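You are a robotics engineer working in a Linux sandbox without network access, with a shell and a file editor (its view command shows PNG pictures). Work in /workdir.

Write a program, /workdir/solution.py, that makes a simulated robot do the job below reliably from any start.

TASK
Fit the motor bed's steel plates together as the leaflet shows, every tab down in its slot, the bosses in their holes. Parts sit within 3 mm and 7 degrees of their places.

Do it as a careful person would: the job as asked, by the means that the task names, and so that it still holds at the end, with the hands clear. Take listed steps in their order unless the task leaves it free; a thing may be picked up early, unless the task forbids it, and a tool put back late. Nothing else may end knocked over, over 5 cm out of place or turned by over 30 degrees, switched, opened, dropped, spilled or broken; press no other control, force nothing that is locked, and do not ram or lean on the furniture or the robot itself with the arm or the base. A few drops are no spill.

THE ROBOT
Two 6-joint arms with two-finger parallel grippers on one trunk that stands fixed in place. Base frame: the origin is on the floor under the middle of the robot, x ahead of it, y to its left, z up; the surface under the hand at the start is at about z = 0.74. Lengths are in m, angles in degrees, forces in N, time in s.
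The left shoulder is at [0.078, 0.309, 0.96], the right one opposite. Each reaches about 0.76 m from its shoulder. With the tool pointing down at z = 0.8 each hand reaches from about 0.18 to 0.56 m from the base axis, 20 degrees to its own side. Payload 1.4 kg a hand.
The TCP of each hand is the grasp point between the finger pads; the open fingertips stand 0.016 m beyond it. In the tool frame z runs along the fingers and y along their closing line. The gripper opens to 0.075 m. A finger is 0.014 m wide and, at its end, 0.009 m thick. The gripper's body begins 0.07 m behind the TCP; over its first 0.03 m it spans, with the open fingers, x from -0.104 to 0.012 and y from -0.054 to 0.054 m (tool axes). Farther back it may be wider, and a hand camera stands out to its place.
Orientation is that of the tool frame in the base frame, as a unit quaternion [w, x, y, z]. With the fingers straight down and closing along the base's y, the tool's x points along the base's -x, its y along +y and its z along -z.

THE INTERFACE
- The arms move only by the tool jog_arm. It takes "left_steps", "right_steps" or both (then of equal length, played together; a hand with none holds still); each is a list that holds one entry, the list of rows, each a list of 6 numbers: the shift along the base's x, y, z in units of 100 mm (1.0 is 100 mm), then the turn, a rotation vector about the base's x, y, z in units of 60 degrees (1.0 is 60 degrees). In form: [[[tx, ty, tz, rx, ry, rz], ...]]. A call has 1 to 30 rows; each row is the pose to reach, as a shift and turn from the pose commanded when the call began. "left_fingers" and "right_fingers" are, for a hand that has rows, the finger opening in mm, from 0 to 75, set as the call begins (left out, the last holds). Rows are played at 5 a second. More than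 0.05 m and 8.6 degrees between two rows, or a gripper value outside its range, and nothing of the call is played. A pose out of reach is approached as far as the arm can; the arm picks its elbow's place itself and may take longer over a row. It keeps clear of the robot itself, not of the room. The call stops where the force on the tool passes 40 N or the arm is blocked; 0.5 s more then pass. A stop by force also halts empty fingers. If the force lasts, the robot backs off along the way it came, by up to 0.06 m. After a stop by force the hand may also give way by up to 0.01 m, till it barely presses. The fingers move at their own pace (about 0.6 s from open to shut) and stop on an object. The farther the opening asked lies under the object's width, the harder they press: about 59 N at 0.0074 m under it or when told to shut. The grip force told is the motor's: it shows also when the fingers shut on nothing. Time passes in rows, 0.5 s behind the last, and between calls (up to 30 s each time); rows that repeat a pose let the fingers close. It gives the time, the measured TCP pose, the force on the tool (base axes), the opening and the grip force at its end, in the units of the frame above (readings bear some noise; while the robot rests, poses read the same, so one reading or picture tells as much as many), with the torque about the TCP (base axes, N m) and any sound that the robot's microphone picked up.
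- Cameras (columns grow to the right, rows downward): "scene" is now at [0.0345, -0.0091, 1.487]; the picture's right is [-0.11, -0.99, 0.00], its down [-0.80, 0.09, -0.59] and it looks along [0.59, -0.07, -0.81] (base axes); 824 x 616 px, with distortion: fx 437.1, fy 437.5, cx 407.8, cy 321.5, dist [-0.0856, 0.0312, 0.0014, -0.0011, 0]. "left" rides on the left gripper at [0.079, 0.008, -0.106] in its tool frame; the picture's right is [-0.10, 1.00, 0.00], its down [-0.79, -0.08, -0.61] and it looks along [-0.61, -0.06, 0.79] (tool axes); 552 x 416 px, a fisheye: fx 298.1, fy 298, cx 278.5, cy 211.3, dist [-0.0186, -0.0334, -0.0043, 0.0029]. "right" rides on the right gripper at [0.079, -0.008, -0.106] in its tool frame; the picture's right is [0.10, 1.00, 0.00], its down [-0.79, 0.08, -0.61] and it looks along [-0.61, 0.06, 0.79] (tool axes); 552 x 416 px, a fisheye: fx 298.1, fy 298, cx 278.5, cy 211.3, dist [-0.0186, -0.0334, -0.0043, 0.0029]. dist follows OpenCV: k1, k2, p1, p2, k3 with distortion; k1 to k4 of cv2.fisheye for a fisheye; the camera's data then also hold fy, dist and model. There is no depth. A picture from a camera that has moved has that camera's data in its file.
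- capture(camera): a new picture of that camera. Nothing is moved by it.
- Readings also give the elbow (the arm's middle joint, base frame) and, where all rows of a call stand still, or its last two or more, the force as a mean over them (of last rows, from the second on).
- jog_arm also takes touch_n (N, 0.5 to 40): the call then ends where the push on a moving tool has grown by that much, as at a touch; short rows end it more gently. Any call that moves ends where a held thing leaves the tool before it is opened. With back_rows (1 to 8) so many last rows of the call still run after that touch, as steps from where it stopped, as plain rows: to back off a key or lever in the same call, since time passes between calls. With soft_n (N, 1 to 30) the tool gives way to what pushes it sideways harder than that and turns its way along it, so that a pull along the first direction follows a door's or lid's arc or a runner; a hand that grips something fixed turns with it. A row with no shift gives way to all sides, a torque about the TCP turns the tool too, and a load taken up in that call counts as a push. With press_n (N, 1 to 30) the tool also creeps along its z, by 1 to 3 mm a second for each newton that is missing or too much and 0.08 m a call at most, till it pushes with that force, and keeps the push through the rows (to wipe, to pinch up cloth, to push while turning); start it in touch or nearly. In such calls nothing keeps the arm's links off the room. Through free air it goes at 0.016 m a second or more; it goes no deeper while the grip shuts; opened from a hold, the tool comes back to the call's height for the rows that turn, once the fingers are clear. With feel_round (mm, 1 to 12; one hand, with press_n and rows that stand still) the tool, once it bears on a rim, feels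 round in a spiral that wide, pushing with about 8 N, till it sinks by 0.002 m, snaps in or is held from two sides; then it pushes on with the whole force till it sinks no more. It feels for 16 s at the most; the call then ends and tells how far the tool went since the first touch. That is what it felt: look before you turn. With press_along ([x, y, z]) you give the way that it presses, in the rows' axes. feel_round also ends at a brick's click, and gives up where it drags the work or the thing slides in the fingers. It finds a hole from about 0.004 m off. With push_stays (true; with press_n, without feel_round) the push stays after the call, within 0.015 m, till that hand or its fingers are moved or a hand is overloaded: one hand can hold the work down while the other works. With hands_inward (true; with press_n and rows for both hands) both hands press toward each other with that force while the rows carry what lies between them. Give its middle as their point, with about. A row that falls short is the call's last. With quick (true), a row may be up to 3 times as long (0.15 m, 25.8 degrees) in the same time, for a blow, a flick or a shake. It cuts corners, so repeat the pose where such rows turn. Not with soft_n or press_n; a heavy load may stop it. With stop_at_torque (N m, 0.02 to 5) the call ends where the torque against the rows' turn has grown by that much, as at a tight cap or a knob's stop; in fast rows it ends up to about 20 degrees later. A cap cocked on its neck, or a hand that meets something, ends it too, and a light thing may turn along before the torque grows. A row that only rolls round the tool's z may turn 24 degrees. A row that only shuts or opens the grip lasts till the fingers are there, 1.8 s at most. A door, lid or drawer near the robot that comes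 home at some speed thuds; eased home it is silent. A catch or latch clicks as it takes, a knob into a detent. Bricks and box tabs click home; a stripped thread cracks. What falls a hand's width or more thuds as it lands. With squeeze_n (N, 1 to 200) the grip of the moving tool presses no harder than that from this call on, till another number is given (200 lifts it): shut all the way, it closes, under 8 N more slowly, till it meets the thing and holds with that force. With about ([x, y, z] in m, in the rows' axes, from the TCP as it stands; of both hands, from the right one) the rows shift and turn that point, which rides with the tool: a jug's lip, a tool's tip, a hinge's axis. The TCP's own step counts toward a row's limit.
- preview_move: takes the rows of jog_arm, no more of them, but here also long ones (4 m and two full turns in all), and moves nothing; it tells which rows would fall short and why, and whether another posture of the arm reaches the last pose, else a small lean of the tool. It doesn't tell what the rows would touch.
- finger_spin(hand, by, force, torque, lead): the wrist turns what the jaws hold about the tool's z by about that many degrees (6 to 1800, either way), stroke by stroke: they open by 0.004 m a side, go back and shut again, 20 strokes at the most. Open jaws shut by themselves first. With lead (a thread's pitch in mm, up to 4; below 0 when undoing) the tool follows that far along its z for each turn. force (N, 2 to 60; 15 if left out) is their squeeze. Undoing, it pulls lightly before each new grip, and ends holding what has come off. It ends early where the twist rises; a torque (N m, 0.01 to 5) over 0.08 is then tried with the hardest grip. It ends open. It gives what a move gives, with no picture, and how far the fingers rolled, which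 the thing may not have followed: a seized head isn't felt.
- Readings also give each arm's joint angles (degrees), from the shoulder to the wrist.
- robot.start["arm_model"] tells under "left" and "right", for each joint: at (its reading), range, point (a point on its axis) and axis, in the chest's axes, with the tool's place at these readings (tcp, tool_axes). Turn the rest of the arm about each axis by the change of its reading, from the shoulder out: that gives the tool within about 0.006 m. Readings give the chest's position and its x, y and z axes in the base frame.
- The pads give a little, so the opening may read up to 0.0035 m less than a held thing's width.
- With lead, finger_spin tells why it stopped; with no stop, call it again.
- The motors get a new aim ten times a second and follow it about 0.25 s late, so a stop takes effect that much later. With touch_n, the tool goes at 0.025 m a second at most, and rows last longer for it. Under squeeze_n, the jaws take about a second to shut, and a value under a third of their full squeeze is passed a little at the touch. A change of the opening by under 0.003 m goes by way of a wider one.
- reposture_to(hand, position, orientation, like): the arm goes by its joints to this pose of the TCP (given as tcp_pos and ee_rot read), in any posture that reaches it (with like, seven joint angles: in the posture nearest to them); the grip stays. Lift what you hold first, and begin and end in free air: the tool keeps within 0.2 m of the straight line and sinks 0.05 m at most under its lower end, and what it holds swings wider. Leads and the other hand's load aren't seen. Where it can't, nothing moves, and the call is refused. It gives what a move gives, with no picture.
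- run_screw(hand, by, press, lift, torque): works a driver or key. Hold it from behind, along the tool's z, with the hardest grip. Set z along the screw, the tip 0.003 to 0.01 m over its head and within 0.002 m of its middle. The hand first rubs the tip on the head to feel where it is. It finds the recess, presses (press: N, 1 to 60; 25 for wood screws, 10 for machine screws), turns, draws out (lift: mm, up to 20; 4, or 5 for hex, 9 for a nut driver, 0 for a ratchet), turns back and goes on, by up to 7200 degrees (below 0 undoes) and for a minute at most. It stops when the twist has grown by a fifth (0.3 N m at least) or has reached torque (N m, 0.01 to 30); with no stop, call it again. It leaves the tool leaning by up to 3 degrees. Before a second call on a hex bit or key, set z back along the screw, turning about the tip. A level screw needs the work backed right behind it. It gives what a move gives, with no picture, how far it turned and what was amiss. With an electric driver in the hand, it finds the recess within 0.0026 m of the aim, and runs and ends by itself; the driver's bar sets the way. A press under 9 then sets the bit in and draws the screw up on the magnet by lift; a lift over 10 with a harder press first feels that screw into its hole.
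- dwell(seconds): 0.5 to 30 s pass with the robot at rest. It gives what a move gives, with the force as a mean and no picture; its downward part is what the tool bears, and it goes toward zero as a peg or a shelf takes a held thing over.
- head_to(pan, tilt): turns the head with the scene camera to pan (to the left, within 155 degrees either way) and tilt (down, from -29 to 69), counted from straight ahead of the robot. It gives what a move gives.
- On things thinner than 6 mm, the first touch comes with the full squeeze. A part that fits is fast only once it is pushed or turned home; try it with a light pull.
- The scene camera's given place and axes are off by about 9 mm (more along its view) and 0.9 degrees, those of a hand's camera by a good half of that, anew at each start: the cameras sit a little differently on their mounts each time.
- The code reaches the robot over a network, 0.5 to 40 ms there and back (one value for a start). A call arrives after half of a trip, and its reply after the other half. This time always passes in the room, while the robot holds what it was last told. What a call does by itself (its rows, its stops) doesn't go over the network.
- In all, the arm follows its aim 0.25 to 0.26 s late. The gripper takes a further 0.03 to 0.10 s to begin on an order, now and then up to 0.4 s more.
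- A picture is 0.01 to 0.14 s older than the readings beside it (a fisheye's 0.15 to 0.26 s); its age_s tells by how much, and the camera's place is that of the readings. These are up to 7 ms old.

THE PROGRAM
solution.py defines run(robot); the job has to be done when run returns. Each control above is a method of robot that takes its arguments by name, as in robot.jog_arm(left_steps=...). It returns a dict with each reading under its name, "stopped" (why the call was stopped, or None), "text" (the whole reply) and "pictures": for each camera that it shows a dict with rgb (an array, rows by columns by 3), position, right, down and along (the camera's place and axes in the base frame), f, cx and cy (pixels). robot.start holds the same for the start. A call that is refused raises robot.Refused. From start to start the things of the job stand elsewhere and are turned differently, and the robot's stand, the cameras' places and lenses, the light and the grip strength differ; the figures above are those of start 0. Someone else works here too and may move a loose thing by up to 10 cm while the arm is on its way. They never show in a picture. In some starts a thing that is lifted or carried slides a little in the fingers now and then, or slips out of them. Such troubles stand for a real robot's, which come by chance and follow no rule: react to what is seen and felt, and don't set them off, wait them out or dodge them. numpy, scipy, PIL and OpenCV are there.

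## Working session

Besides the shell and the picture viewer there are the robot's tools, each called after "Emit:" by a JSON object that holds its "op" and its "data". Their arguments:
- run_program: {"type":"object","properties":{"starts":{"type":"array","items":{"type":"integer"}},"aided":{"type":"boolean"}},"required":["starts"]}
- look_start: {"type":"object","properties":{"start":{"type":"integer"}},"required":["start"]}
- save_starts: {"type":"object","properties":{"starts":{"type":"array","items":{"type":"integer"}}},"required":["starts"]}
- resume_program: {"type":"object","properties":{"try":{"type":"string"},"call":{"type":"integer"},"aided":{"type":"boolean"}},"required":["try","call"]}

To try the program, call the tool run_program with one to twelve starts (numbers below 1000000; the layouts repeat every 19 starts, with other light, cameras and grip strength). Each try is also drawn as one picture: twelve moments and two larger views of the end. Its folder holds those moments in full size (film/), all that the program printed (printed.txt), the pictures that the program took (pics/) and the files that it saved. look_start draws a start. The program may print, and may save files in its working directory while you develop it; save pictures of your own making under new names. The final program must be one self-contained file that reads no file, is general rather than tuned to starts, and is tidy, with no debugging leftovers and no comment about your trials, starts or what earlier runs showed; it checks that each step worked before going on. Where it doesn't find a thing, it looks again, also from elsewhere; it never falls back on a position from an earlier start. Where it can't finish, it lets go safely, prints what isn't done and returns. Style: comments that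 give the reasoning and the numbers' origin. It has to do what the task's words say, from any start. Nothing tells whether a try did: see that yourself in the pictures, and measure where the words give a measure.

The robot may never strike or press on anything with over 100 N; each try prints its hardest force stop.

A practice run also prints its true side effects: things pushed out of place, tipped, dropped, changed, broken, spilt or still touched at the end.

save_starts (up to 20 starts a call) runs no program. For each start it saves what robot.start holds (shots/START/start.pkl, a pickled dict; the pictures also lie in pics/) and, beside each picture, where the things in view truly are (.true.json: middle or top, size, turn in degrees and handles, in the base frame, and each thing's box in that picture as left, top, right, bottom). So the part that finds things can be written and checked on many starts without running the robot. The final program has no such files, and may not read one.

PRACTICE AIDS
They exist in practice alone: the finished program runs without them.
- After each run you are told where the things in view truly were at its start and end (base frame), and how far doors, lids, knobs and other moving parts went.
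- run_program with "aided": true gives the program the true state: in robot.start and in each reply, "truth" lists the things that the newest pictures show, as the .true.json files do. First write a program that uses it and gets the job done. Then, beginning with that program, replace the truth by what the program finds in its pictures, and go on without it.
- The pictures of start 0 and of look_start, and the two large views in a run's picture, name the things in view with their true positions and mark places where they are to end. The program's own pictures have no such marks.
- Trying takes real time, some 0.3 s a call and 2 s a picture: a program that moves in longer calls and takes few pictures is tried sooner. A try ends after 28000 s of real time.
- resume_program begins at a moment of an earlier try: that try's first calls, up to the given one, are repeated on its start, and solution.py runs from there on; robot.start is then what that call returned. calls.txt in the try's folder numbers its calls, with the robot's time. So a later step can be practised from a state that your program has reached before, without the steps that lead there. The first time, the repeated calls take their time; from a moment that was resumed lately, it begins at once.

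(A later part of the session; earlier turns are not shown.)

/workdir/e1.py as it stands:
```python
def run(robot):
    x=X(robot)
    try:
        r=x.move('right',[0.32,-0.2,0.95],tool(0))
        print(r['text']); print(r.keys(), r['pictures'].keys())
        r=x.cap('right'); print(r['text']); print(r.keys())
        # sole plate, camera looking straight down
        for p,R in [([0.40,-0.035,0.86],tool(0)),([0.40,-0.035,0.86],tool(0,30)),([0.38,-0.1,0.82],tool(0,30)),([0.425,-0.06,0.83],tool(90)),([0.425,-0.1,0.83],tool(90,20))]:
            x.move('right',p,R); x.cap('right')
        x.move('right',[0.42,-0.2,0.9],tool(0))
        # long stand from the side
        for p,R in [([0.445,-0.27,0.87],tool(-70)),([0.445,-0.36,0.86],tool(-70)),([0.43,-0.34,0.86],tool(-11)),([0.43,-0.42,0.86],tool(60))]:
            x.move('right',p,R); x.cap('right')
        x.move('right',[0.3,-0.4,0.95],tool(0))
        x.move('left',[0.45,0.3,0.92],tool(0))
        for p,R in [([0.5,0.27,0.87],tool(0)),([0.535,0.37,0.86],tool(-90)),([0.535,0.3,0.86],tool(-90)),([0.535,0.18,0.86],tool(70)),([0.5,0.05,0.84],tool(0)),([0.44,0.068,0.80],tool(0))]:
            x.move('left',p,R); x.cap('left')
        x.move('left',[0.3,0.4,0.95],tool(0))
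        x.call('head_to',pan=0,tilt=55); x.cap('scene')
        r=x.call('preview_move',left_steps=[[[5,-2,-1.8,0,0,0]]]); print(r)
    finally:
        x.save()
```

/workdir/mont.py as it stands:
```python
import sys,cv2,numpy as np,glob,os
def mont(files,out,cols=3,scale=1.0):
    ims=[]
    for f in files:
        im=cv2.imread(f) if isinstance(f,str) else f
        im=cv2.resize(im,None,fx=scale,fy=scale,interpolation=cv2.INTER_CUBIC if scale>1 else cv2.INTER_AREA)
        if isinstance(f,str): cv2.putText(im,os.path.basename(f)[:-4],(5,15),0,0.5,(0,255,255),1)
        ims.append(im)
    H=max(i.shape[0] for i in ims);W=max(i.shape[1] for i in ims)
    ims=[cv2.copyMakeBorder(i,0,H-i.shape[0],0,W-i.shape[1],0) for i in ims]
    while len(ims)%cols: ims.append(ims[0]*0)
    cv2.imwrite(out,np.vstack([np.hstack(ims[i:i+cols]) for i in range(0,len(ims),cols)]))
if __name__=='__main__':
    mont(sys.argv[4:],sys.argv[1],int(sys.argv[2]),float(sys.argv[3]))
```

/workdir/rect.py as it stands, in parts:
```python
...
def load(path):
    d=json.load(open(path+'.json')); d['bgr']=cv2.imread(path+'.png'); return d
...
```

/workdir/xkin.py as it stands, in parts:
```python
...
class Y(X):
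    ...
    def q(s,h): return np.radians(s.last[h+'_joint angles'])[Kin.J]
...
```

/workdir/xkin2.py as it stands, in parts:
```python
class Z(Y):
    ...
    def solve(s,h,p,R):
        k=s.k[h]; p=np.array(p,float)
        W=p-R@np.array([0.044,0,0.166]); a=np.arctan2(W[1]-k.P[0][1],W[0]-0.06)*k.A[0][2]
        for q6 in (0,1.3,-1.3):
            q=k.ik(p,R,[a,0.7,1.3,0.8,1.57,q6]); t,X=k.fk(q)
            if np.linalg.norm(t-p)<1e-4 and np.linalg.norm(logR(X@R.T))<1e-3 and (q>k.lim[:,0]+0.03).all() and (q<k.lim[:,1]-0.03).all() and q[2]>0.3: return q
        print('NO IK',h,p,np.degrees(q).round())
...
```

View /workdir/v/a.png

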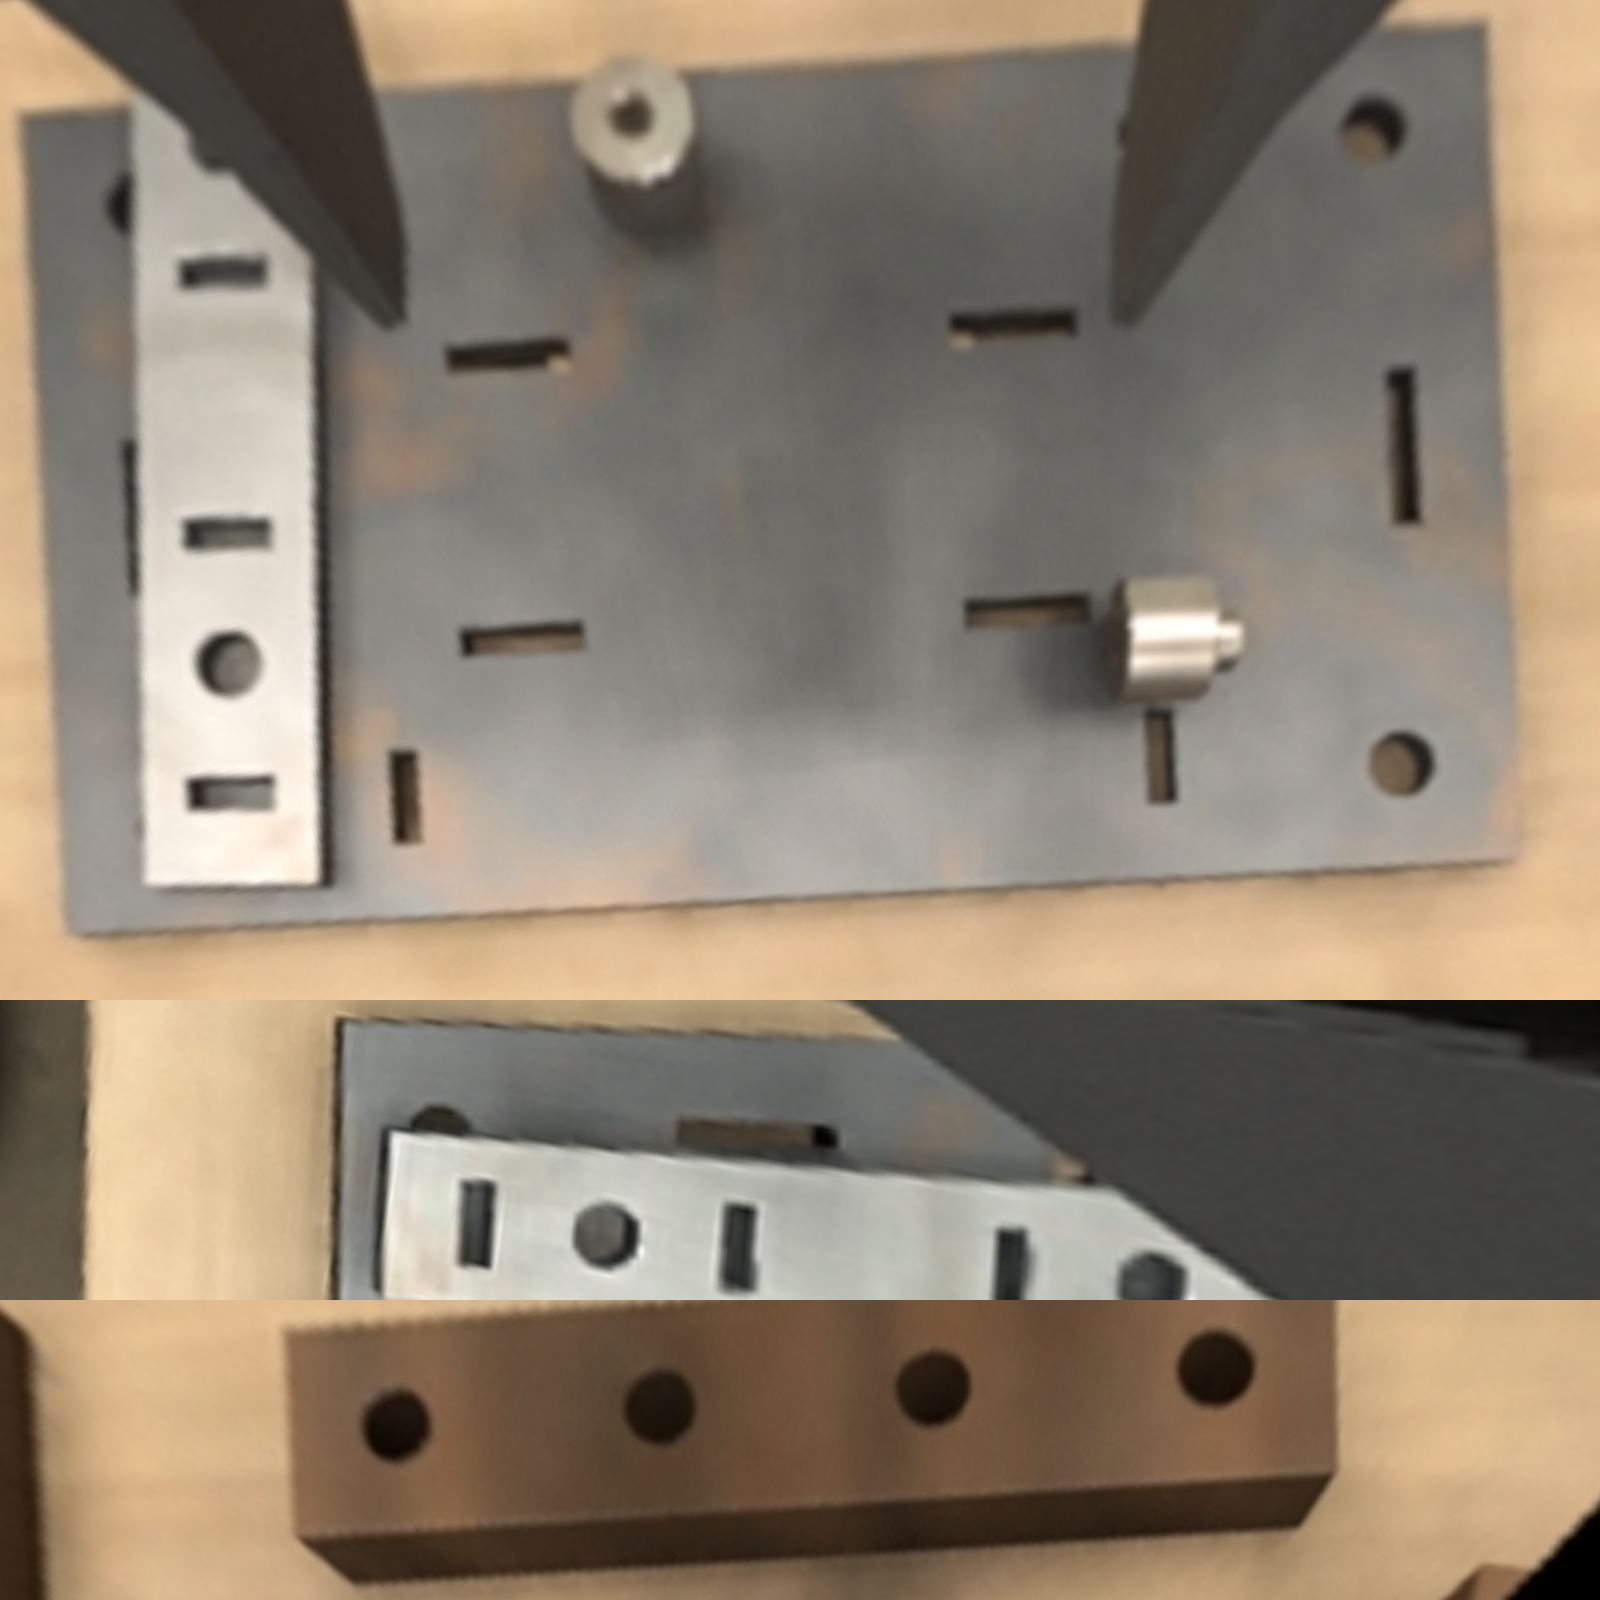

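```bash
cd /workdir; mkdir -p src; cat > src/a_math.py <<'EOF'
import itertools

import cv2
import numpy as np
from scipy.ndimage import distance_transform_edt

MM = 0.001
DEG = np.pi / 180
TABLE = 0.74                      # height of the bench top, from the task
HANDS = ("left", "right")
EX, EY, EZ = np.eye(3)


# --------------------------------------------------------------------------------------
# Poses are 4x4 matrices; a small change of pose is six numbers (shift, rotation vector).
# --------------------------------------------------------------------------------------

def rotation(vector):
    return cv2.Rodrigues(np.asarray(vector, float))[0]


def rotation_vector(matrix):
    skew = np.array([matrix[2, 1] - matrix[1, 2], matrix[0, 2] - matrix[2, 0], matrix[1, 0] - matrix[0, 1]]) / 2
    sine, cosine = np.linalg.norm(skew), (np.trace(matrix) - 1) / 2
    if cosine < -0.99:            # near a half turn the skew part says nothing
        return cv2.Rodrigues(np.ascontiguousarray(matrix))[0].ravel()
    return skew * (np.arctan2(sine, cosine) / sine if sine > 1e-12 else 1.0)


def pose(position=(0, 0, 0), axes=None):
    out = np.eye(4)
    out[:3, 3] = position
    if axes is not None:
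        out[:3, :3] = axes
    return out


def shift(x=0.0, y=0.0, z=0.0):
    return pose((x, y, z))


def turn(axis, degrees):
    return pose(axes=rotation(np.asarray(axis) * degrees * DEG))


def inverse(t):
    return pose(-t[:3, :3].T @ t[:3, 3], t[:3, :3].T)


def from_six(six):
    return pose(six[:3], rotation(six[3:]))


def to_six(t):
    return np.r_[t[:3, 3], rotation_vector(t[:3, :3])]


def difference(a, b):
    """Shift and turn, in the axes both are given in, that lead from pose b to pose a."""
    return np.r_[a[:3, 3] - b[:3, 3], rotation_vector(a[:3, :3] @ b[:3, :3].T)]


def moved(t, six):
    """The opposite of difference: pose t shifted, and turned about its own origin."""
    return pose(t[:3, 3] + six[:3], rotation(six[3:]) @ t[:3, :3])


def apply(t, points):
    return points @ t[:3, :3].T + t[:3, 3]


def unit(v):
    return v / np.maximum(np.linalg.norm(v, axis=-1, keepdims=True), 1e-12)


def cross(a, b):
    """np.cross without its overhead."""
    return np.stack([a[..., 1] * b[..., 2] - a[..., 2] * b[..., 1],
                     a[..., 2] * b[..., 0] - a[..., 0] * b[..., 2],
                     a[..., 0] * b[..., 1] - a[..., 1] * b[..., 0]], -1)


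def angle_between(a, b):
    """In degrees."""
    return np.arccos(np.clip(np.dot(unit(a), unit(b)), -1, 1)) / DEG


def orthonormal(axes):
    u, _, vt = np.linalg.svd(axes)
    return u @ vt


def from_quaternion(q):
    w, v = q[0], np.asarray(q[1:], float)
    return rotation(unit(v) * 2 * np.arctan2(np.linalg.norm(v), w))


def to_quaternion(axes):
    v = rotation_vector(axes)
    half = np.linalg.norm(v) / 2
    return [float(np.cos(half)), *(float(c) for c in unit(v) * np.sin(half))]


def heading(v):
    return np.arctan2(v[1], v[0]) / DEG


def spreads(shift_mm, turn_deg):
    """Six standard deviations from one or three of each kind; 0 means that it cannot move that way."""
    return np.r_[np.broadcast_to(shift_mm, 3) * MM, np.broadcast_to(turn_deg, 3) * DEG]

EOF
cat > src/b_shapes.py <<'EOF'

# --------------------------------------------------------------------------------------
# Shapes. Everything on the bench is made of prisms: an outline with holes, drawn out.
# --------------------------------------------------------------------------------------

class Prism:
    """Outline and holes in mm, drawn out from low to high along z or (for plates on edge) along y."""
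    CELL = 0.5 * MM
    RIM = 0.03                    # distances to the outline are tabled this far around it

    def __init__(self, outline, low, high, holes=(), along="z"):
        self.axes = np.eye(3) if along == "z" else np.array([EX, EZ, -EY])
        self.low, self.high = low * MM, high * MM
        self.loops = [self._wound(outline, 1)] + [self._wound(hole, -1) for hole in holes]
        self.box = np.array([[*self.loops[0].min(0), self.low], [*self.loops[0].max(0), self.high]])
        self.corner = self.box[0, :2] - self.RIM
        size = np.ceil((self.box[1, :2] + self.RIM - self.corner) / self.CELL).astype(int)
        solid = np.zeros(size[::-1], np.uint8)
        cv2.fillPoly(solid, [np.round((loop - self.corner) / self.CELL * 16).astype(np.int32) for loop in self.loops],
                     1, shift=4)
        self.table = ((distance_transform_edt(solid == 0) - np.maximum(distance_transform_edt(solid) - 1, 0))
                      * self.CELL).astype(np.float32)

    @staticmethod
    def _wound(loop, sense):
        """Wound so that the material lies to the left."""
        loop = np.array(loop, float) * MM
        area = np.sum(loop[:, 0] * np.roll(loop[:, 1], -1) - loop[:, 1] * np.roll(loop[:, 0], -1))
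        return loop if area * sense > 0 else loop[::-1]

    def _outline_distance(self, flat):
        cell = np.rint((flat - self.corner) / self.CELL).astype(int)
        return self.table[np.clip(cell[..., 1], 0, self.table.shape[0] - 1),
                          np.clip(cell[..., 0], 0, self.table.shape[1] - 1)]

    def distance(self, points):
        """From the surface, negative inside; never told as more than about RIM sideways."""
        local = points @ self.axes.T
        side = self._outline_distance(local[..., :2])
        face = np.maximum(self.low - local[..., 2], local[..., 2] - self.high)
        return np.minimum(np.maximum(side, face), 0) + np.hypot(np.maximum(side, 0), np.maximum(face, 0))

    def hides(self, eye, points):
        """Which of the lines from the eye to the points pass through the prism."""
        eye, rays = self.axes @ eye, (points - eye) @ self.axes.T
        rays[np.abs(rays) < 1e-9] = 1e-9
        near, far = (self.box[0] + 0.1 * MM - eye) / rays, (self.box[1] - 0.1 * MM - eye) / rays
        enter = np.maximum(np.minimum(near, far).max(1), 0)
        leave = np.minimum(np.maximum(near, far).min(1), 1)
        hidden = enter < leave
        if hidden.any():
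            along = enter[hidden, None] + (leave - enter)[hidden, None] * np.linspace(0.02, 0.98, 9)
            inside = self._outline_distance(eye[:2] + along[..., None] * rays[hidden, None, :2]) < -0.2 * MM
            hidden[hidden] = inside.any(1)
        return hidden

    def edges(self):
        """Each edge as its two ends, the normals of its two faces, and whether it is a sharp one."""
        out = []
        for loop in self.loops:
            ahead = unit(np.roll(loop, -1, 0) - loop)
            outward = np.c_[ahead[:, 1], -ahead[:, 0], np.zeros(len(loop))]
            for i, (a, b) in enumerate(zip(loop, np.roll(loop, -1, 0))):
                out.append(([*a, self.high], [*b, self.high], EZ, outward[i], True))
                out.append(([*a, self.low], [*b, self.low], -EZ, outward[i], True))
                out.append(([*a, self.low], [*a, self.high], outward[i - 1], outward[i],
                            outward[i - 1] @ outward[i] < np.cos(50 * DEG)))
        return [(*(np.array(v) @ self.axes for v in edge[:4]), edge[4]) for edge in out]


class Shape:
    """Prisms, with points strewn along their edges for the cameras to look for."""

    def __init__(self, name, prisms, spacing=1.0 * MM):
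        self.name, self.prisms, self.spacing = name, prisms, spacing
        rows = []
        for number, (a, b, first, second, sharp) in enumerate(e for prism in prisms for e in prism.edges()):
            length = np.linalg.norm(b - a)
            count = max(1, round(length / spacing))
            for t in (np.arange(count) + 0.5) / count:
                rows.append([*(a + t * (b - a)), *((b - a) / length), *first, *second, sharp, number])
        rows = np.array(rows)
        # Where two prisms meet, an edge may lie buried in the other one.
        rows = rows[self.distance(rows[:, :3] + 0.6 * MM * (rows[:, 6:9] + rows[:, 9:12])) > 0]
        self.points, self.tangents, self.first, self.second = (rows[:, i:i + 3] for i in (0, 3, 6, 9))
        self.sharp, self.edge = rows[:, 12] > 0, rows[:, 13].astype(int)
        # Golden-ratio ranks: the points under any rank are spread evenly, so far things can be thinned out.
        order = np.lexsort((np.arange(len(rows)), np.round(self.first @ [1, 2, 3], 3) * self.sharp))
        self.rank = np.empty(len(rows))
        self.rank[order] = np.arange(len(rows)) * 0.6180339887 % 1
        self.box = np.array([self.points.min(0), self.points.max(0)])
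        self.middle = self.box.mean(0)
        self.radius = np.linalg.norm(self.points - self.middle, axis=1).max()

    def distance(self, points):
        return np.min([prism.distance(points) for prism in self.prisms], 0)

    def hides(self, eye, points):
        return np.any([prism.hides(eye, points) for prism in self.prisms], 0)


def rectangle(x, y, length, width):
    return [(x + a * length / 2, y + b * width / 2) for a, b in ((-1, -1), (1, -1), (1, 1), (-1, 1))]


def circle(x, y, diameter, corners=24):
    angles = np.arange(corners) * 2 * np.pi / corners
    return np.c_[x + diameter / 2 * np.cos(angles), y + diameter / 2 * np.sin(angles)]


def both_ways(*values):
    return [sign * value for value in values for sign in (-1, 1)]


def plate(name, half, holes=()):
    """A 5 mm plate on edge, from the half of its outline at x > 0; z = 0 is its shoulder on the sole plate."""
    outline = list(half) + [(-x, z) for x, z in half[::-1]]
    return Shape(name, [Prism(outline, -2.5, 2.5, holes, along="y")])


def tab(x, width, root, tip):
    """Outline of a tab, from smaller to larger x."""
    cut = tip - np.sign(tip - root)
    return [(x - width / 2, root), (x - width / 2, cut), (x - width / 2 + 1, tip),
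            (x + width / 2 - 1, tip), (x + width / 2, cut), (x + width / 2, root)]


def notch(x, mouth, bottom):
    """Outline of a 6 mm notch with 2 mm lead-ins, from smaller to larger x."""
    lead = mouth + 2 * np.sign(bottom - mouth)
    return [(x - 5, mouth), (x - 3, lead), (x - 3, bottom), (x + 3, bottom), (x + 3, lead), (x + 5, mouth)]


def stand(name, length, width, grooves):
    """A board with a pair of battens for each groove."""
    battens = [Prism(rectangle(0, y + side, length, 8), 8, 26) for y in grooves for side in (-8, 8)]
    return Shape(name, [Prism(rectangle(0, 0, length, width), 0, 8)] + battens, 1.5 * MM)


# All sizes in mm, measured on close pictures of the parts.
SOLE = Shape("sole plate", [Prism(
    rectangle(0, 0, 164, 290), -8, 0,
    [rectangle(x, y, 6, 25) for x in both_ways(28) for y in both_ways(50)]
    + [rectangle(x, y, 19, 6) for x in both_ways(60) for y in both_ways(75)]
    + [rectangle(0, y, 31, 6) for y in both_ways(125)]
    + [circle(x, y, 13) for x in both_ways(62) for y in both_ways(123)])])
LONG_RIB = plate("long rib", tab(50, 24, 0, -7) + [(100, 0), (100, 31), (87, 56)]
                 + notch(75, 56, 28)[::-1] + notch(25, 56, 28)[::-1])
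MIDDLE_RIB = plate("square middle rib", notch(28, 0, 28) + [(62, 0), (62, 56)] + tab(46, 16, 56, 62.5)[::-1])
END_RIB = plate("sloped end rib", notch(28, 0, 28) + tab(60, 18, 0, -7) + [(78, 0), (78, 20), (62, 56)]
                + tab(46, 16, 56, 62.5)[::-1])
EYE = plate("lifting eye", [(15, -7), (15, 0), (24, 0)]
            + [(24 * np.cos(a * DEG), 32 + 24 * np.sin(a * DEG)) for a in range(0, 90, 12)], [circle(0, 32, 22)])
RAIL = Shape("top rail", [Prism(
    rectangle(0, 0, 186, 34), -3.5, 3.5,
    [rectangle(x, 0, 6.5, 17.5) for x in both_ways(25, 75)] + [circle(x, 0, 13) for x in both_ways(50)])])
BOSS = Shape("round boss", [Prism(circle(0, 0, 22, 32), -8, 8, [circle(0, 0, 8, 16)]),
                            Prism(circle(0, 0, 12), -15, -8)], 0.8 * MM)
LONG_STAND = stand("long plate stand", 220, 150, (-55, 0, 55))
SHORT_STAND = stand("short plate stand", 170, 196, both_ways(26, 78))
REST = Shape("rail rest", [Prism(rectangle(0, y, 116, 14), 0, 14) for y in both_ways(64)]
             + [Prism(rectangle(0, 0, 14, 114), 0, 5)], 1.5 * MM)
BLOCK = Shape("boss block", [Prism(rectangle(0, 0, 40, 200), 0, 12, [circle(0, y, 14) for y in both_ways(26, 78)])])


class Thing:
    """A shape at a place."""

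    def __init__(self, shape, place):
        self.shape, self.pose = shape, place

    @property
    def middle(self):
        return apply(self.pose, self.shape.middle)

    def distance(self, points):
        return self.shape.distance(apply(inverse(self.pose), points))

EOF
cat > src/c_vision.py <<'EOF'

# --------------------------------------------------------------------------------------
# Seeing: a shape's edges are drawn into a picture and slid onto the edges found there.
# --------------------------------------------------------------------------------------

class View:
    """A picture, its lens, and where the camera is believed to be."""

    def __init__(self, picture):
        self.rgb = np.asarray(picture["rgb"])
        self.focal = np.array([picture["f"], picture.get("fy", picture["f"])])
        self.centre = np.array([picture["cx"], picture["cy"]])
        self.dist = np.array(picture.get("dist", np.zeros(5)))
        self.fisheye = picture.get("model") == "fisheye"
        self.told = pose(picture["position"], orthonormal(np.c_[picture["right"], picture["down"], picture["along"]]))
        self.pose = self.told.copy()
        self.size = np.array(self.rgb.shape[1::-1])
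        self.image = cv2.GaussianBlur(self.rgb.astype(np.float32), (0, 0), 0.6)
        self.image *= 130 / np.clip(np.median(self.image), 60, 200)   # so that contrasts compare between cameras
        self.usable = np.zeros(self.rgb.shape[:2], np.uint8)
        self.usable[3:-3, 3:-3] = 1
        if self.fisheye:          # the lens's circle ends about 280 px from the middle
            rows, columns = np.indices(self.usable.shape)
            self.usable[np.hypot(columns - self.centre[0], rows - self.centre[1]) > 0.92 * self.focal[0]] = 0
        self.hand_mask = np.zeros_like(self.usable)
        self._contrast = None

    @property
    def eye(self):
        return self.pose[:3, 3]

    def project(self, points):
        return self.project_local((points - self.eye) @ self.pose[:3, :3])

    def project_local(self, local):
        k = self.dist
        if self.fisheye:
            radius = np.maximum(np.hypot(local[..., 0], local[..., 1]), 1e-9)
            angle = np.arctan2(radius, local[..., 2])
            a2 = np.minimum(angle * angle, 1.5)
            flat = local[..., :2] * (angle * (1 + a2 * (k[0] + a2 * (k[1] + a2 * (k[2] + a2 * k[3])))) / radius)[..., None]
        else:
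            depth = np.maximum(local[..., 2], 1e-3)
            x, y = local[..., 0] / depth, local[..., 1] / depth
            r2 = np.minimum(x * x + y * y, 3)
            scale = 1 + r2 * (k[0] + r2 * (k[1] + r2 * k[4]))
            flat = np.stack([x * scale + 2 * k[2] * x * y + k[3] * (r2 + 2 * x * x),
                             y * scale + 2 * k[3] * x * y + k[2] * (r2 + 2 * y * y)], -1)
        return flat * self.focal + self.centre

    def rays(self, pixels):
        """Directions, in the room's axes, in which these pixels look."""
        pixels = np.asarray(pixels, float)
        flat = (pixels - self.centre) / self.focal
        for _ in range(12):
            radius = np.maximum(np.linalg.norm(flat, axis=-1, keepdims=True), 1e-9)
            local = (np.concatenate([flat / radius * np.sin(radius), np.cos(radius)], -1) if self.fisheye
                     else np.concatenate([flat, np.ones_like(radius)], -1))
            flat = flat + (pixels - self.project_local(local)) / self.focal
        return unit(local) @ self.pose[:3, :3].T

    def on_level(self, pixels, height):
        rays = self.rays(pixels)
        return self.eye + rays * ((height - self.eye[2]) / np.minimum(rays[..., 2:], -1e-3))

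    def shows(self, pixels):
        at = np.clip(np.rint(pixels).astype(int), 0, self.size - 1)
        return (self.usable[at[..., 1], at[..., 0]] > 0) & (self.hand_mask[at[..., 1], at[..., 0]] == 0)

    def contrast(self):
        """For eight directions, how clearly an edge runs that way through each pixel (0 to 1)."""
        if self._contrast is None:
            gx, gy = (cv2.Sobel(self.image, cv2.CV_32F, *d, ksize=3, scale=1 / 8) for d in ((1, 0), (0, 1)))
            xx, xy, yy = (cv2.transform(a * b, np.full((1, 3), 1 / 3)) for a, b in ((gx, gx), (gx, gy), (gy, gy)))
            maps = []
            for a in np.arange(8) * np.pi / 8:
                c, s = np.float32(np.cos(a)), np.float32(np.sin(a))
                across = c * c * xx + 2 * c * s * xy + s * s * yy
                sharp = np.maximum(across - 2 * (xx + yy - across), 0)
                maps.append(sharp / (sharp + np.float32(25)))
            # In clutter everything matches a little, so take off what is usual in the neighbourhood.
            self._contrast = np.array([m - 0.7 * cv2.blur(m, (13, 13)) for m in maps])
        return self._contrast


class Edges:
    """The edge points of some things that one view should show, about `gap` pixels apart."""

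    def __init__(self, view, things, others=(), gap=3.0):
        self.view = view
        parts = []
        for number, thing in enumerate(things):
            shape, eye = thing.shape, apply(inverse(thing.pose), view.eye)
            sight = eye - shape.points
            reach = np.linalg.norm(sight, axis=1)
            sight /= reach[:, None]
            first, second = np.sum(sight * shape.first, 1) > 0, np.sum(sight * shape.second, 1) > 0
            end_on = np.sqrt(np.maximum(1 - np.sum(sight * shape.tangents, 1) ** 2, 0))
            keep = np.where(shape.sharp, first | second, first != second) & (end_on > 0.25)
            keep &= shape.rank < shape.spacing * end_on * view.focal[0] / reach / gap
            index = np.flatnonzero(keep)
            index = index[view.shows(view.project(apply(thing.pose, shape.points[index])))]
            lifted = shape.points[index] + 0.2 * MM * (shape.first[index] + shape.second[index]) + 0.5 * MM * sight[index]
            parts.append(np.c_[apply(thing.pose, shape.points[index]), shape.tangents[index] @ thing.pose[:3, :3].T,
                               apply(thing.pose, lifted), np.full(len(index), number), index,
                               (first != second)[index], shape.edge[index] + 10000 * number])
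        rows = np.vstack(parts)
        for thing in {id(t): t for t in (*things, *others)}.values():
            rays, middle = rows[:, 6:9] - view.eye, thing.middle - view.eye
            close = np.flatnonzero(np.linalg.norm(cross(unit(rays), middle), axis=1) < thing.shape.radius)
            if len(close):
                back = inverse(thing.pose)
                rows = np.delete(rows, close[thing.shape.hides(apply(back, view.eye), apply(back, rows[close, 6:9]))], 0)
        self.points, self.tangents = rows[:, :3], rows[:, 3:6]
        self.owner, self.index, self.edge = (rows[:, i].astype(int) for i in (9, 10, 12))
        self.outline = rows[:, 11] > 0

    def __len__(self):
        return len(self.points)

    def draw(self, motion):
        """Pixels and their normals after the things have made this motion."""
        points = apply(motion, self.points)
        pixels = self.view.project(points)
        along = unit(self.view.project(points + 1e-4 * self.tangents @ motion[:3, :3].T) - pixels)
        return points, pixels, np.c_[-along[:, 1], along[:, 0]]

    def look(self, pixels, normals, reach):
        """The colour steps along each normal: where they are (px) and how clear (0 to 1)."""
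        steps = np.arange(-reach - 1.5, reach + 1.6, 0.5)
        along = np.c_[normals[:, 1], -normals[:, 0]]
        profile = 0
        for side in (-1.3, 0, 1.3):
            grid = ((pixels + side * along)[:, None] + steps[:, None] * normals[:, None]).astype(np.float32)
            profile = profile + cv2.remap(self.view.image, grid, None, cv2.INTER_LINEAR, borderMode=cv2.BORDER_REPLICATE) / 3
        slope = np.sqrt(np.mean((profile[:, 2:] - profile[:, :-2]) ** 2, 2))
        before, here, after = slope[:, :-2], slope[:, 1:-1], slope[:, 2:]
        peak = (here > before) & (here >= after)
        where = steps[2:-2] + 0.25 * (before - after) / np.minimum(before - 2 * here + after, -1e-6) * peak
        return where, peak * here ** 2 / (here ** 2 + 3.5 ** 2) * (0.5 + 0.5 * here / (slope.max(1, keepdims=True) + 1e-6))


class Fit:
    """Result of fitting: the motion that the things have to make, how well they then match, how sure it is."""

    def __init__(self, motion, six, matched, covariance, sets):
        self.motion, self.six, self.covariance, self.sets = motion, six, covariance, sets
        self.each = matched
        self.count = len(matched)
        self.support = float(matched.mean()) if len(matched) else 0.0
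        self.evidence = float(matched.sum())


def fit(views, things, frame, spread, others=(), reach=(4, 2.5, 1.5, 1.0), start=None, gap=3.0):
    """Move the things as one body onto the edges in the views.

    The motion is a shift and turn in `frame`, expected to be within `spread`. Each round looks a shorter
    way (`reach`, px) for an edge, and takes all edges in reach by their clearness and nearness.
    """
    back, free = inverse(frame), spread > 0
    six = np.zeros(6) if start is None else np.array(start, float)
    covariance, sets, matched = np.diag(spread ** 2), [], np.zeros(0)
    for number, width in enumerate(reach):
        if number in (0, 2):      # what is hidden changes as the things move
            base = frame @ from_six(six) @ back
            placed = [Thing(t.shape, base @ t.pose) for t in things]
            rest = [t for t in others if t not in things]
            sets = [s for s in (Edges(view, placed, rest, gap) for view in views) if len(s)]
            base = inverse(base)
        if not sets:
            break
        found = []
        for edges in sets:
            here = frame @ from_six(six)
            points, pixels, normals = edges.draw(here @ back @ base)
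            arms = points - here[:3, 3]
            pull = np.stack([np.sum((edges.view.project(points + 1e-5 * axis) - pixels) * normals, 1) / 1e-5
                             for axis in np.eye(3)], 1)
            found.append((np.c_[pull @ frame[:3, :3], cross(arms, pull) @ frame[:3, :3]],
                          *edges.look(pixels, normals, np.ceil(2 * width))))
        slopes, where, clear = (np.vstack(column) for column in zip(*found))
        step = np.zeros(6)
        for _ in range(4):
            miss = where - (slopes @ step)[:, None]
            weights = clear * np.exp(-0.5 * (miss / (0.6 * width)) ** 2)
            total = weights.sum(1)
            aim = (weights * where).sum(1) / (total + 1e-9)
            # Neighbouring points err alike, so each counts as if it were good to 1.2 px at best.
            trust = total / (total + 0.15) * np.minimum(clear.max(1) + 0.2, 1) / max(1.2, 0.8 * width) ** 2
            matrix = (slopes.T * trust @ slopes)[np.ix_(free, free)] + np.diag(spread[free] ** -2.0)
            step[free] = np.linalg.solve(matrix, (slopes.T @ (trust * aim))[free] - six[free] / spread[free] ** 2)
        covariance[np.ix_(free, free)] = np.linalg.inv(matrix)
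        matched = (clear * np.exp(-0.5 * ((where - (slopes @ step)[:, None]) / 0.8) ** 2)).max(1)
        six = np.r_[six[:3] + step[:3], rotation_vector(rotation(step[3:]) @ rotation(six[3:]))]
    return Fit(frame @ from_six(six) @ back, six, matched, covariance, sets)

EOF
cat > dev.py <<'EOF'
import glob,json,pickle,os,time,sys
for f in sorted(glob.glob('/workdir/src/*.py')): exec(compile(open(f).read(),f,'exec'))
from mont import mont
np.set_printoptions(precision=2,suppress=True,linewidth=200)
def loadview(path):
    d=json.load(open(path+'.json')); d['rgb']=cv2.imread(path+'.png')[...,::-1].copy(); return View(d)
def overlay(view,things,others=(),scale=2,crop=None,color=(0,255,0),gap=2.0,im=None):
    if im is None: im=cv2.resize(view.rgb[...,::-1],None,fx=scale,fy=scale,interpolation=cv2.INTER_CUBIC)
    if things:
      e=Edges(view,things,others,gap)
      if len(e):
        _,px,n=e.draw(np.eye(4)); w,c=e.look(px,n,2); m=(c*np.exp(-0.5*(w/0.8)**2)).max(1)
        for p,g in zip(px,m):
            cv2.circle(im,tuple(int(round(v*8)) for v in ((p+0.5)*scale-0.5)),5,color if g>0.3 else (0,0,255),-1,cv2.LINE_AA,3)
    if crop is not None: im=im[crop[1]*scale:crop[3]*scale,crop[0]*scale:crop[2]*scale]
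    return im
EOF
cat > t1.py <<'EOF'
t0=__import__('time').time()
exec(open('dev.py').read())
print('load',time.time()-t0)
sole=Thing(SOLE,shift(0.425,-0.035,0.748))
ims=[]
for p in ['runs/003_start0/pics/004_right','runs/003_start0/pics/013_right']:
    v=loadview(p)
    t0=time.time()
    f=fit([v],[sole],v.pose,spreads(8,4),reach=(16,12,8,5,3,2,1.2,1.0))
    print(time.time()-t0,f.six[:3]*1000,f.six[3:]/DEG,f.support,f.count)
    v.pose=inverse(f.motion)@v.pose
    ims.append(overlay(v,[sole],scale=3,crop=(60,0,500,260)))
mont(ims,'v/a.png',1)
EOF
python3 t1.py
```

```text
load 3.302283525466919
0.20534896850585938 [ 4.7   2.44 -0.39] [-0.31  1.03 -2.78] 0.6185621133774988 845
0.19231462478637695 [-2.85  8.96 -2.76] [ 1.65  0.8  -2.99] 0.6774710202107781 828
```

View /workdir/v/a.png

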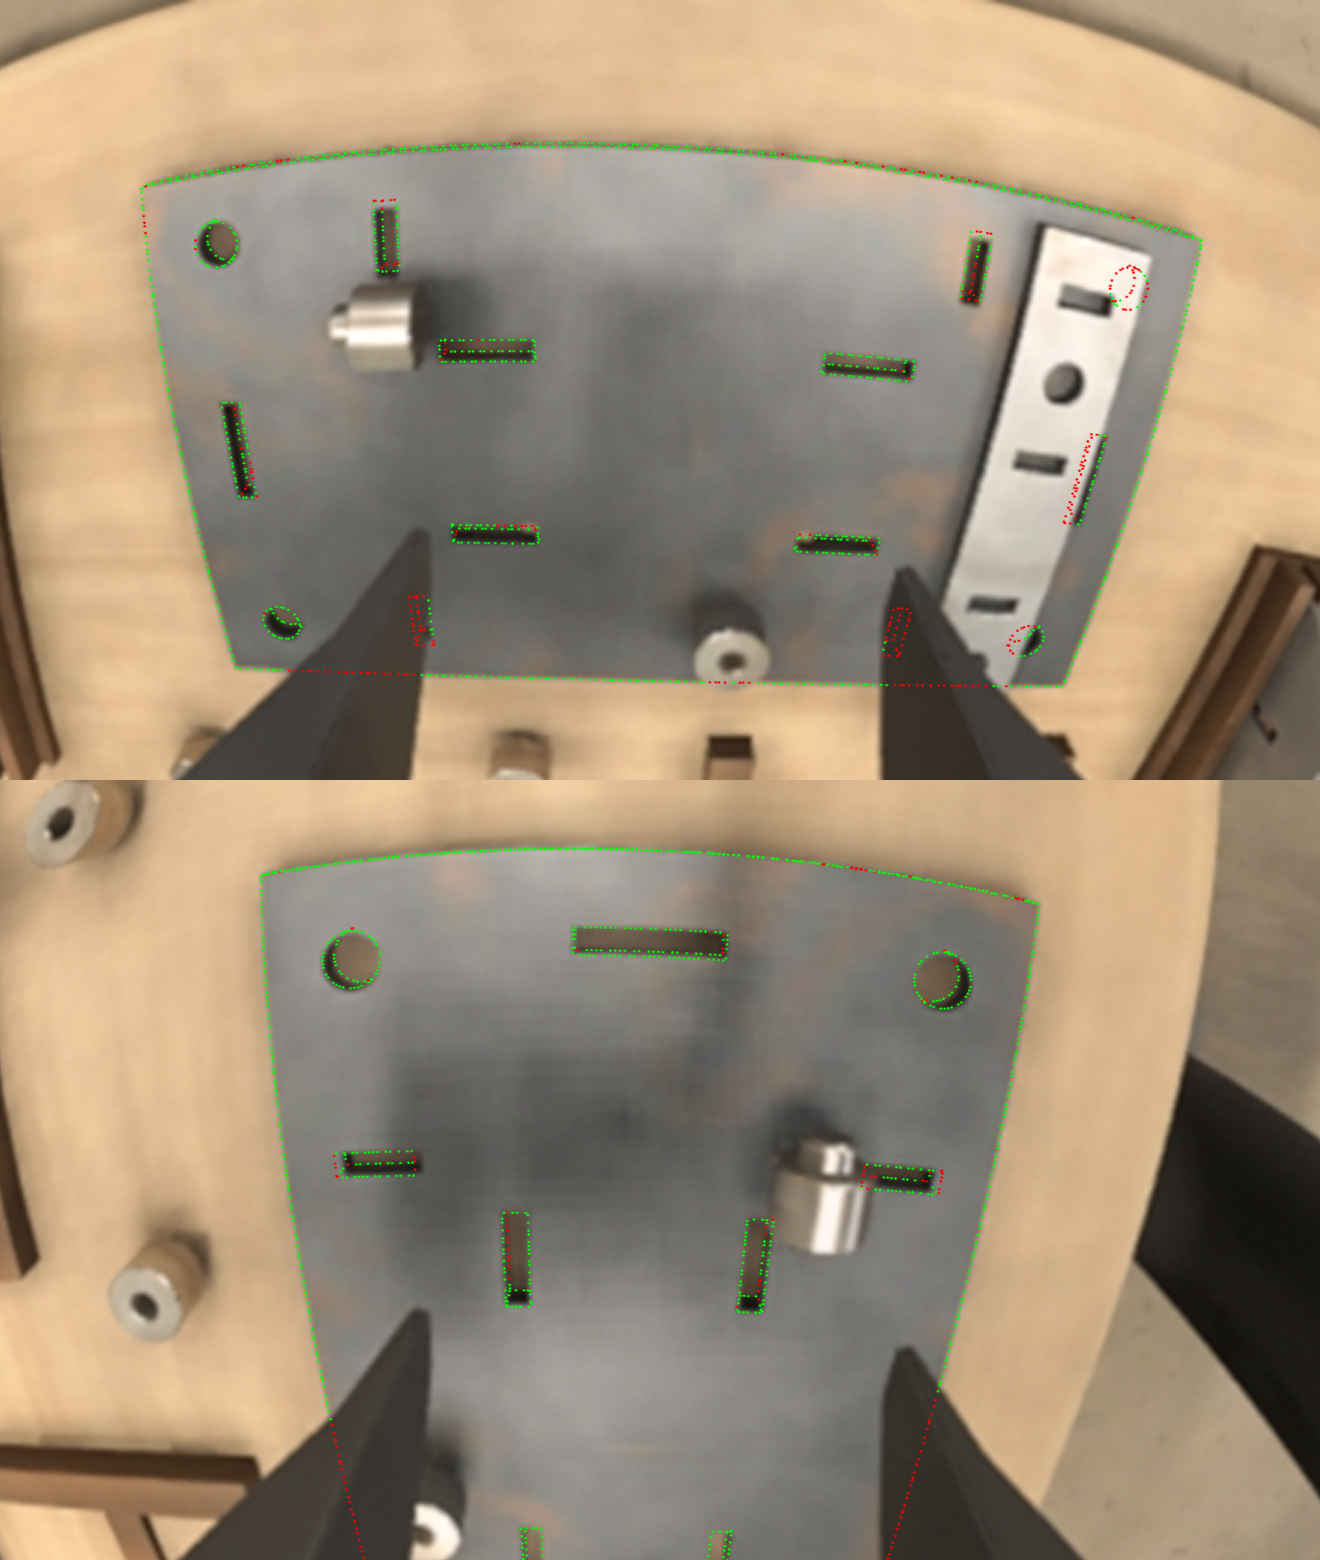

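```bash
cd /workdir; sed -i 's/for x in both_ways(60) for y in both_ways(75)/for x in both_ways(58) for y in both_ways(75)/; s/tab(60, 18, 0, -7)/tab(58, 18, 0, -7)/' src/b_shapes.py
cat >> dev.py <<'EOF'
def measure(pairs,face,sym=(1,1,1),reach=3,minn=3):
    acc={}
    for v,t,others in pairs:
        e=Edges(v,[t],others,1.0); P,px,n=e.draw(np.eye(4)); w,c=e.look(px,n,reach)
        sc=c*np.exp(-0.5*(w/reach)**2); k=sc.argmax(1); r=w[np.arange(len(k)),k]; ok=sc.max(1)>0.4
        S=t.shape
        for i in np.flatnonzero(ok):
            j=e.index[i]
            if abs(S.first[j]@face)<0.99: continue
            if S.first[j]@t.pose[:3,:3].T@(v.eye-P[i])<0: continue
            o=t.pose[:3,:3]@S.second[j]; g=(v.project(P[i]+1e-5*o)-px[i])@n[i]/1e-5
            if abs(g)<700: continue
            mid=S.points[S.edge==S.edge[j]].mean(0)*1000; nn=S.second[j].copy()
            for a in range(3):
                if sym[a] and mid[a]<-1e-6: mid[a]*=-1; nn[a]*=-1
            mid=mid-np.array(face)*(mid@face)
            acc.setdefault((tuple(np.round(mid,1)+0),tuple(np.round(nn,1)+0)),[]).append(r[i]/g*1000)
    for k in sorted(acc):
        if len(acc[k])>=minn: print('  ',[float(x) for x in k[0]],[float(x) for x in k[1]],'%.2f'%np.median(acc[k]),len(acc[k]))
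def lock(path,things,others=(),sp=(8,4)):
    v=loadview(path); best=None
    for a in (0,1):
        f=fit([v],things,v.pose,spreads(*sp),others,reach=(16,12,8,5,3,2,1.2,1.0,1.0)[a*2:])
        if best is None or f.evidence>best.evidence: best=f
    f=best; v.pose=inverse(f.motion)@v.pose; print(path[-9:],f.six[:3]*1000,f.six[3:]/DEG,round(f.support,2),f.count); return v
EOF
cat > t2.py <<'EOF'
exec(open('dev.py').read())
sole=Thing(SOLE,shift(0.425,-0.035,0.748))
A='runs/003_start0/pics/';B='runs/007_start0/pics/'
V=[lock(p,[sole]) for p in [A+'004_right',A+'009_right',A+'011_right',A+'013_right',B+'177_right',B+'180_right']]
measure([(v,sole,[]) for v in V],EZ,minn=8)
ims=[]
def flat(S,c,yaw,sg): return Thing(S,shift(*c)@turn(EZ,yaw)@turn(EX,90*sg)@shift(*-S.middle))
for S,c,yaw,sg,ps in [(LONG_RIB,(0.337,-0.551,0.7425),0,1,['031_right','033_right']),(MIDDLE_RIB,(0.353,0.295,0.7425),-4,-1,['132_left','134_left']),(EYE,(0.438,-0.49,0.7425),-14,1,['063_right','066_right','068_right'])]:
    t=flat(S,c,yaw,sg); V=[lock(B+p,[t]) for p in ps]
    measure([(v,t,[]) for v in V],EY,(1,0,0))
    ims.append(overlay(V[-1],[t],scale=2,crop=(60,0,500,200)))
mont(ims,'v/a.png',2)
EOF
python3 t2.py
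```

```text
004_right [ 4.79  2.4  -0.4 ] [-0.32  1.01 -2.78] 0.63 850
009_right [-4.38 -0.19 -2.35] [ 0.02  1.   -2.86] 0.58 884
011_right [-5.69  7.15  1.51] [-0.14  1.52 -4.1 ] 0.73 550
013_right [-2.87  8.94 -2.75] [ 1.64  0.8  -2.99] 0.69 828
177_right [-0.23  2.67 -2.2 ] [-0.45  0.95 -2.72] 0.65 840
180_right [-3.22  9.58 -1.71] [ 0.4   0.83 -3.04] 0.62 686
   [0.0, 122.0, 0.0] [0.0, 1.0, 0.0] 0.48 141
   [0.0, 128.0, 0.0] [0.0, -1.0, 0.0] 0.13 125
   [0.0, 145.0, 0.0] [0.0, 1.0, 0.0] 0.09 664
   [15.5, 125.0, 0.0] [-1.0, 0.0, 0.0] 0.11 52
   [25.0, 50.0, 0.0] [1.0, 0.0, 0.0] 0.23 524
   [28.0, 37.5, 0.0] [0.0, 1.0, 0.0] 0.28 135
   [28.0, 62.5, 0.0] [0.0, -1.0, 0.0] 0.20 100
   [31.0, 50.0, 0.0] [-1.0, 0.0, 0.0] 0.12 518
   [48.5, 75.0, 0.0] [1.0, 0.0, 0.0] 0.22 104
   [55.6, 122.2, 0.0] [1.0, 0.1, 0.0] 0.07 27
   [55.6, 123.8, 0.0] [1.0, -0.1, 0.0] 0.42 25
   [56.0, 120.5, 0.0] [0.9, 0.4, 0.0] -0.19 27
   [56.0, 125.5, 0.0] [0.9, -0.4, 0.0] 0.47 26
   [56.9, 119.1, 0.0] [0.8, 0.6, 0.0] -0.42 24
   [56.9, 126.9, 0.0] [0.8, -0.6, 0.0] 0.82 23
   [58.0, 72.0, 0.0] [0.0, 1.0, 0.0] 0.28 336
   [58.0, 78.0, 0.0] [0.0, -1.0, 0.0] 0.21 304
   [58.1, 117.9, 0.0] [0.6, 0.8, 0.0] -0.54 23
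   [58.1, 128.1, 0.0] [0.6, -0.8, 0.0] 0.96 20
   [59.5, 117.0, 0.0] [0.4, 0.9, 0.0] -0.74 24
   [59.5, 129.0, 0.0] [0.4, -0.9, 0.0] 1.20 22
   [61.2, 116.6, 0.0] [0.1, 1.0, 0.0] -0.81 21
   [61.2, 129.4, 0.0] [0.1, -1.0, 0.0] 1.23 20
   [62.8, 116.6, 0.0] [-0.1, 1.0, 0.0] -0.71 19
   [62.8, 129.4, 0.0] [-0.1, -1.0, 0.0] 1.20 19
   [64.5, 117.0, 0.0] [-0.4, 0.9, 0.0] -0.50 20
   [64.5, 129.0, 0.0] [-0.4, -0.9, 0.0] 1.13 19
   [65.9, 117.9, 0.0] [-0.6, 0.8, 0.0] -0.47 22
   [65.9, 128.1, 0.0] [-0.6, -0.8, 0.0] 0.87 19
   [67.1, 119.1, 0.0] [-0.8, 0.6, 0.0] -0.37 22
   [67.1, 126.9, 0.0] [-0.8, -0.6, 0.0] 0.64 19
   [67.5, 75.0, 0.0] [-1.0, 0.0, 0.0] 0.18 110
   [68.0, 120.5, 0.0] [-0.9, 0.4, 0.0] -0.12 18
   [68.0, 125.5, 0.0] [-0.9, -0.4, 0.0] 0.45 17
   [68.4, 122.2, 0.0] [-1.0, 0.1, 0.0] 0.04 19
   [68.4, 123.8, 0.0] [-1.0, -0.1, 0.0] 0.28 19
   [82.0, 0.0, 0.0] [1.0, 0.0, 0.0] -0.01 2446
031_right [-4.76  1.87 -1.59] [-0.74  0.14 -2.5 ] 0.77 583
033_right [-5.2  -2.52 -4.16] [-1.55 -0.05 -2.62] 0.82 472
   [0.0, 0.0, 0.0] [0.0, 0.0, -1.0] -0.14 152
   [0.0, 0.0, 56.0] [0.0, 0.0, 1.0] -0.03 80
   [21.0, 0.0, 55.0] [0.7, 0.0, 0.7] -0.11 12
   [22.0, 0.0, 41.0] [1.0, 0.0, 0.0] 0.04 104
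   [25.0, 0.0, 28.0] [0.0, 0.0, 1.0] -0.45 24
   [28.0, 0.0, 41.0] [-1.0, 0.0, 0.0] -0.12 104
   [29.0, 0.0, 55.0] [-0.7, 0.0, 0.7] -0.40 12
   [38.0, 0.0, -3.0] [-1.0, 0.0, 0.0] -0.31 24
   [38.5, 0.0, -6.5] [-0.7, 0.0, -0.7] -0.33 4
   [50.0, 0.0, -7.0] [0.0, 0.0, -1.0] 0.27 88
   [50.0, 0.0, 56.0] [0.0, 0.0, 1.0] -0.18 160
   [61.5, 0.0, -6.5] [0.7, 0.0, -0.7] -0.13 4
   [62.0, 0.0, -3.0] [1.0, 0.0, 0.0] -0.07 24
   [71.0, 0.0, 55.0] [0.7, 0.0, 0.7] -0.04 12
   [72.0, 0.0, 41.0] [1.0, 0.0, 0.0] 0.16 104
   [75.0, 0.0, 28.0] [0.0, 0.0, 1.0] -0.41 24
   [78.0, 0.0, 41.0] [-1.0, 0.0, 0.0] -0.07 104
   [79.0, 0.0, 55.0] [-0.7, 0.0, 0.7] -0.42 12
   [81.0, 0.0, 0.0] [0.0, 0.0, -1.0] -0.21 152
   [83.5, 0.0, 56.0] [0.0, 0.0, 1.0] -0.18 28
   [93.5, 0.0, 43.5] [0.9, 0.0, 0.5] -0.17 112
   [100.0, 0.0, 15.5] [1.0, 0.0, 0.0] 0.00 124
/132_left [10.82  1.32 11.85] [-2.17 -3.67 -1.91] 0.84 396
/134_left [15.27  0.3  13.59] [-3.33 -3.78 -0.29] 0.84 288
   [0.0, 0.0, 0.0] [0.0, 0.0, -1.0] 0.00 92
   [0.0, 0.0, 56.0] [0.0, 0.0, 1.0] -0.15 152
   [24.0, 0.0, 1.0] [0.7, 0.0, -0.7] -0.14 12
   [25.0, 0.0, 15.0] [1.0, 0.0, 0.0] -0.02 104
   [28.0, 0.0, 28.0] [0.0, 0.0, -1.0] -0.35 24
   [31.0, 0.0, 15.0] [-1.0, 0.0, 0.0] -0.25 104
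   [32.0, 0.0, 1.0] [-0.7, 0.0, -0.7] -0.22 12
   [38.0, 0.0, 58.8] [-1.0, 0.0, 0.0] -0.63 20
   [38.5, 0.0, 62.0] [-0.7, 0.0, 0.7] -1.05 4
   [46.0, 0.0, 62.5] [0.0, 0.0, 1.0] -0.25 56
   [47.5, 0.0, 0.0] [0.0, 0.0, -1.0] -0.05 116
   [53.5, 0.0, 62.0] [0.7, 0.0, 0.7] -0.23 4
   [54.0, 0.0, 58.8] [1.0, 0.0, 0.0] 0.03 20
   [58.0, 0.0, 56.0] [0.0, 0.0, 1.0] -0.23 32
   [62.0, 0.0, 28.0] [1.0, 0.0, 0.0] 0.07 224
063_right [-6.52  0.65 -2.31] [-0.43  2.2  -1.85] 0.78 240
066_right [-0.89 -0.79 -0.96] [-1.37 -0.41 -3.09] 0.7 216
068_right [-3.81  6.12  2.14] [ 1.66  0.07 -2.69] 0.74 194
   [0.0, 0.0, -7.0] [0.0, 0.0, -1.0] 0.32 90
   [0.0, 0.0, 55.9] [0.0, 0.0, 1.0] 0.13 15
   [1.4, 0.0, 21.2] [-0.1, 0.0, 1.0] 0.63 18
   [1.4, 0.0, 42.8] [-0.1, 0.0, -1.0] -1.35 18
   [4.2, 0.0, 21.9] [-0.4, 0.0, 0.9] 0.60 18
   [4.2, 0.0, 42.1] [-0.4, 0.0, -0.9] -1.29 18
   [5.0, 0.0, 55.3] [0.2, 0.0, 1.0] 0.02 30
   [6.6, 0.0, 23.3] [-0.6, 0.0, 0.8] 0.47 18
   [6.6, 0.0, 40.7] [-0.6, 0.0, -0.8] -1.21 18
   [8.7, 0.0, 25.4] [-0.8, 0.0, 0.6] 0.29 18
   [8.7, 0.0, 38.6] [-0.8, 0.0, -0.6] -1.00 18
   [9.7, 0.0, 53.8] [0.4, 0.0, 0.9] -0.01 30
   [10.1, 0.0, 27.8] [-0.9, 0.0, 0.4] 0.03 18
   [10.1, 0.0, 36.2] [-0.9, 0.0, -0.4] -0.80 18
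   [10.8, 0.0, 30.6] [-1.0, 0.0, 0.1] -0.23 18
   [10.8, 0.0, 33.4] [-1.0, 0.0, -0.1] -0.56 18
   [14.0, 0.0, 51.3] [0.6, 0.0, 0.8] 0.05 30
   [15.0, 0.0, -3.5] [1.0, 0.0, 0.0] -0.14 42
   [17.7, 0.0, 48.0] [0.7, 0.0, 0.7] -0.02 30
   [19.5, 0.0, 0.0] [0.0, 0.0, -1.0] -0.06 54
   [20.7, 0.0, 43.9] [0.9, 0.0, 0.5] -0.06 30
   [22.7, 0.0, 39.4] [1.0, 0.0, 0.3] -0.02 30
   [23.7, 0.0, 34.5] [1.0, 0.0, 0.1] -0.12 30
   [24.0, 0.0, 16.0] [1.0, 0.0, 0.0] -0.03 192
```

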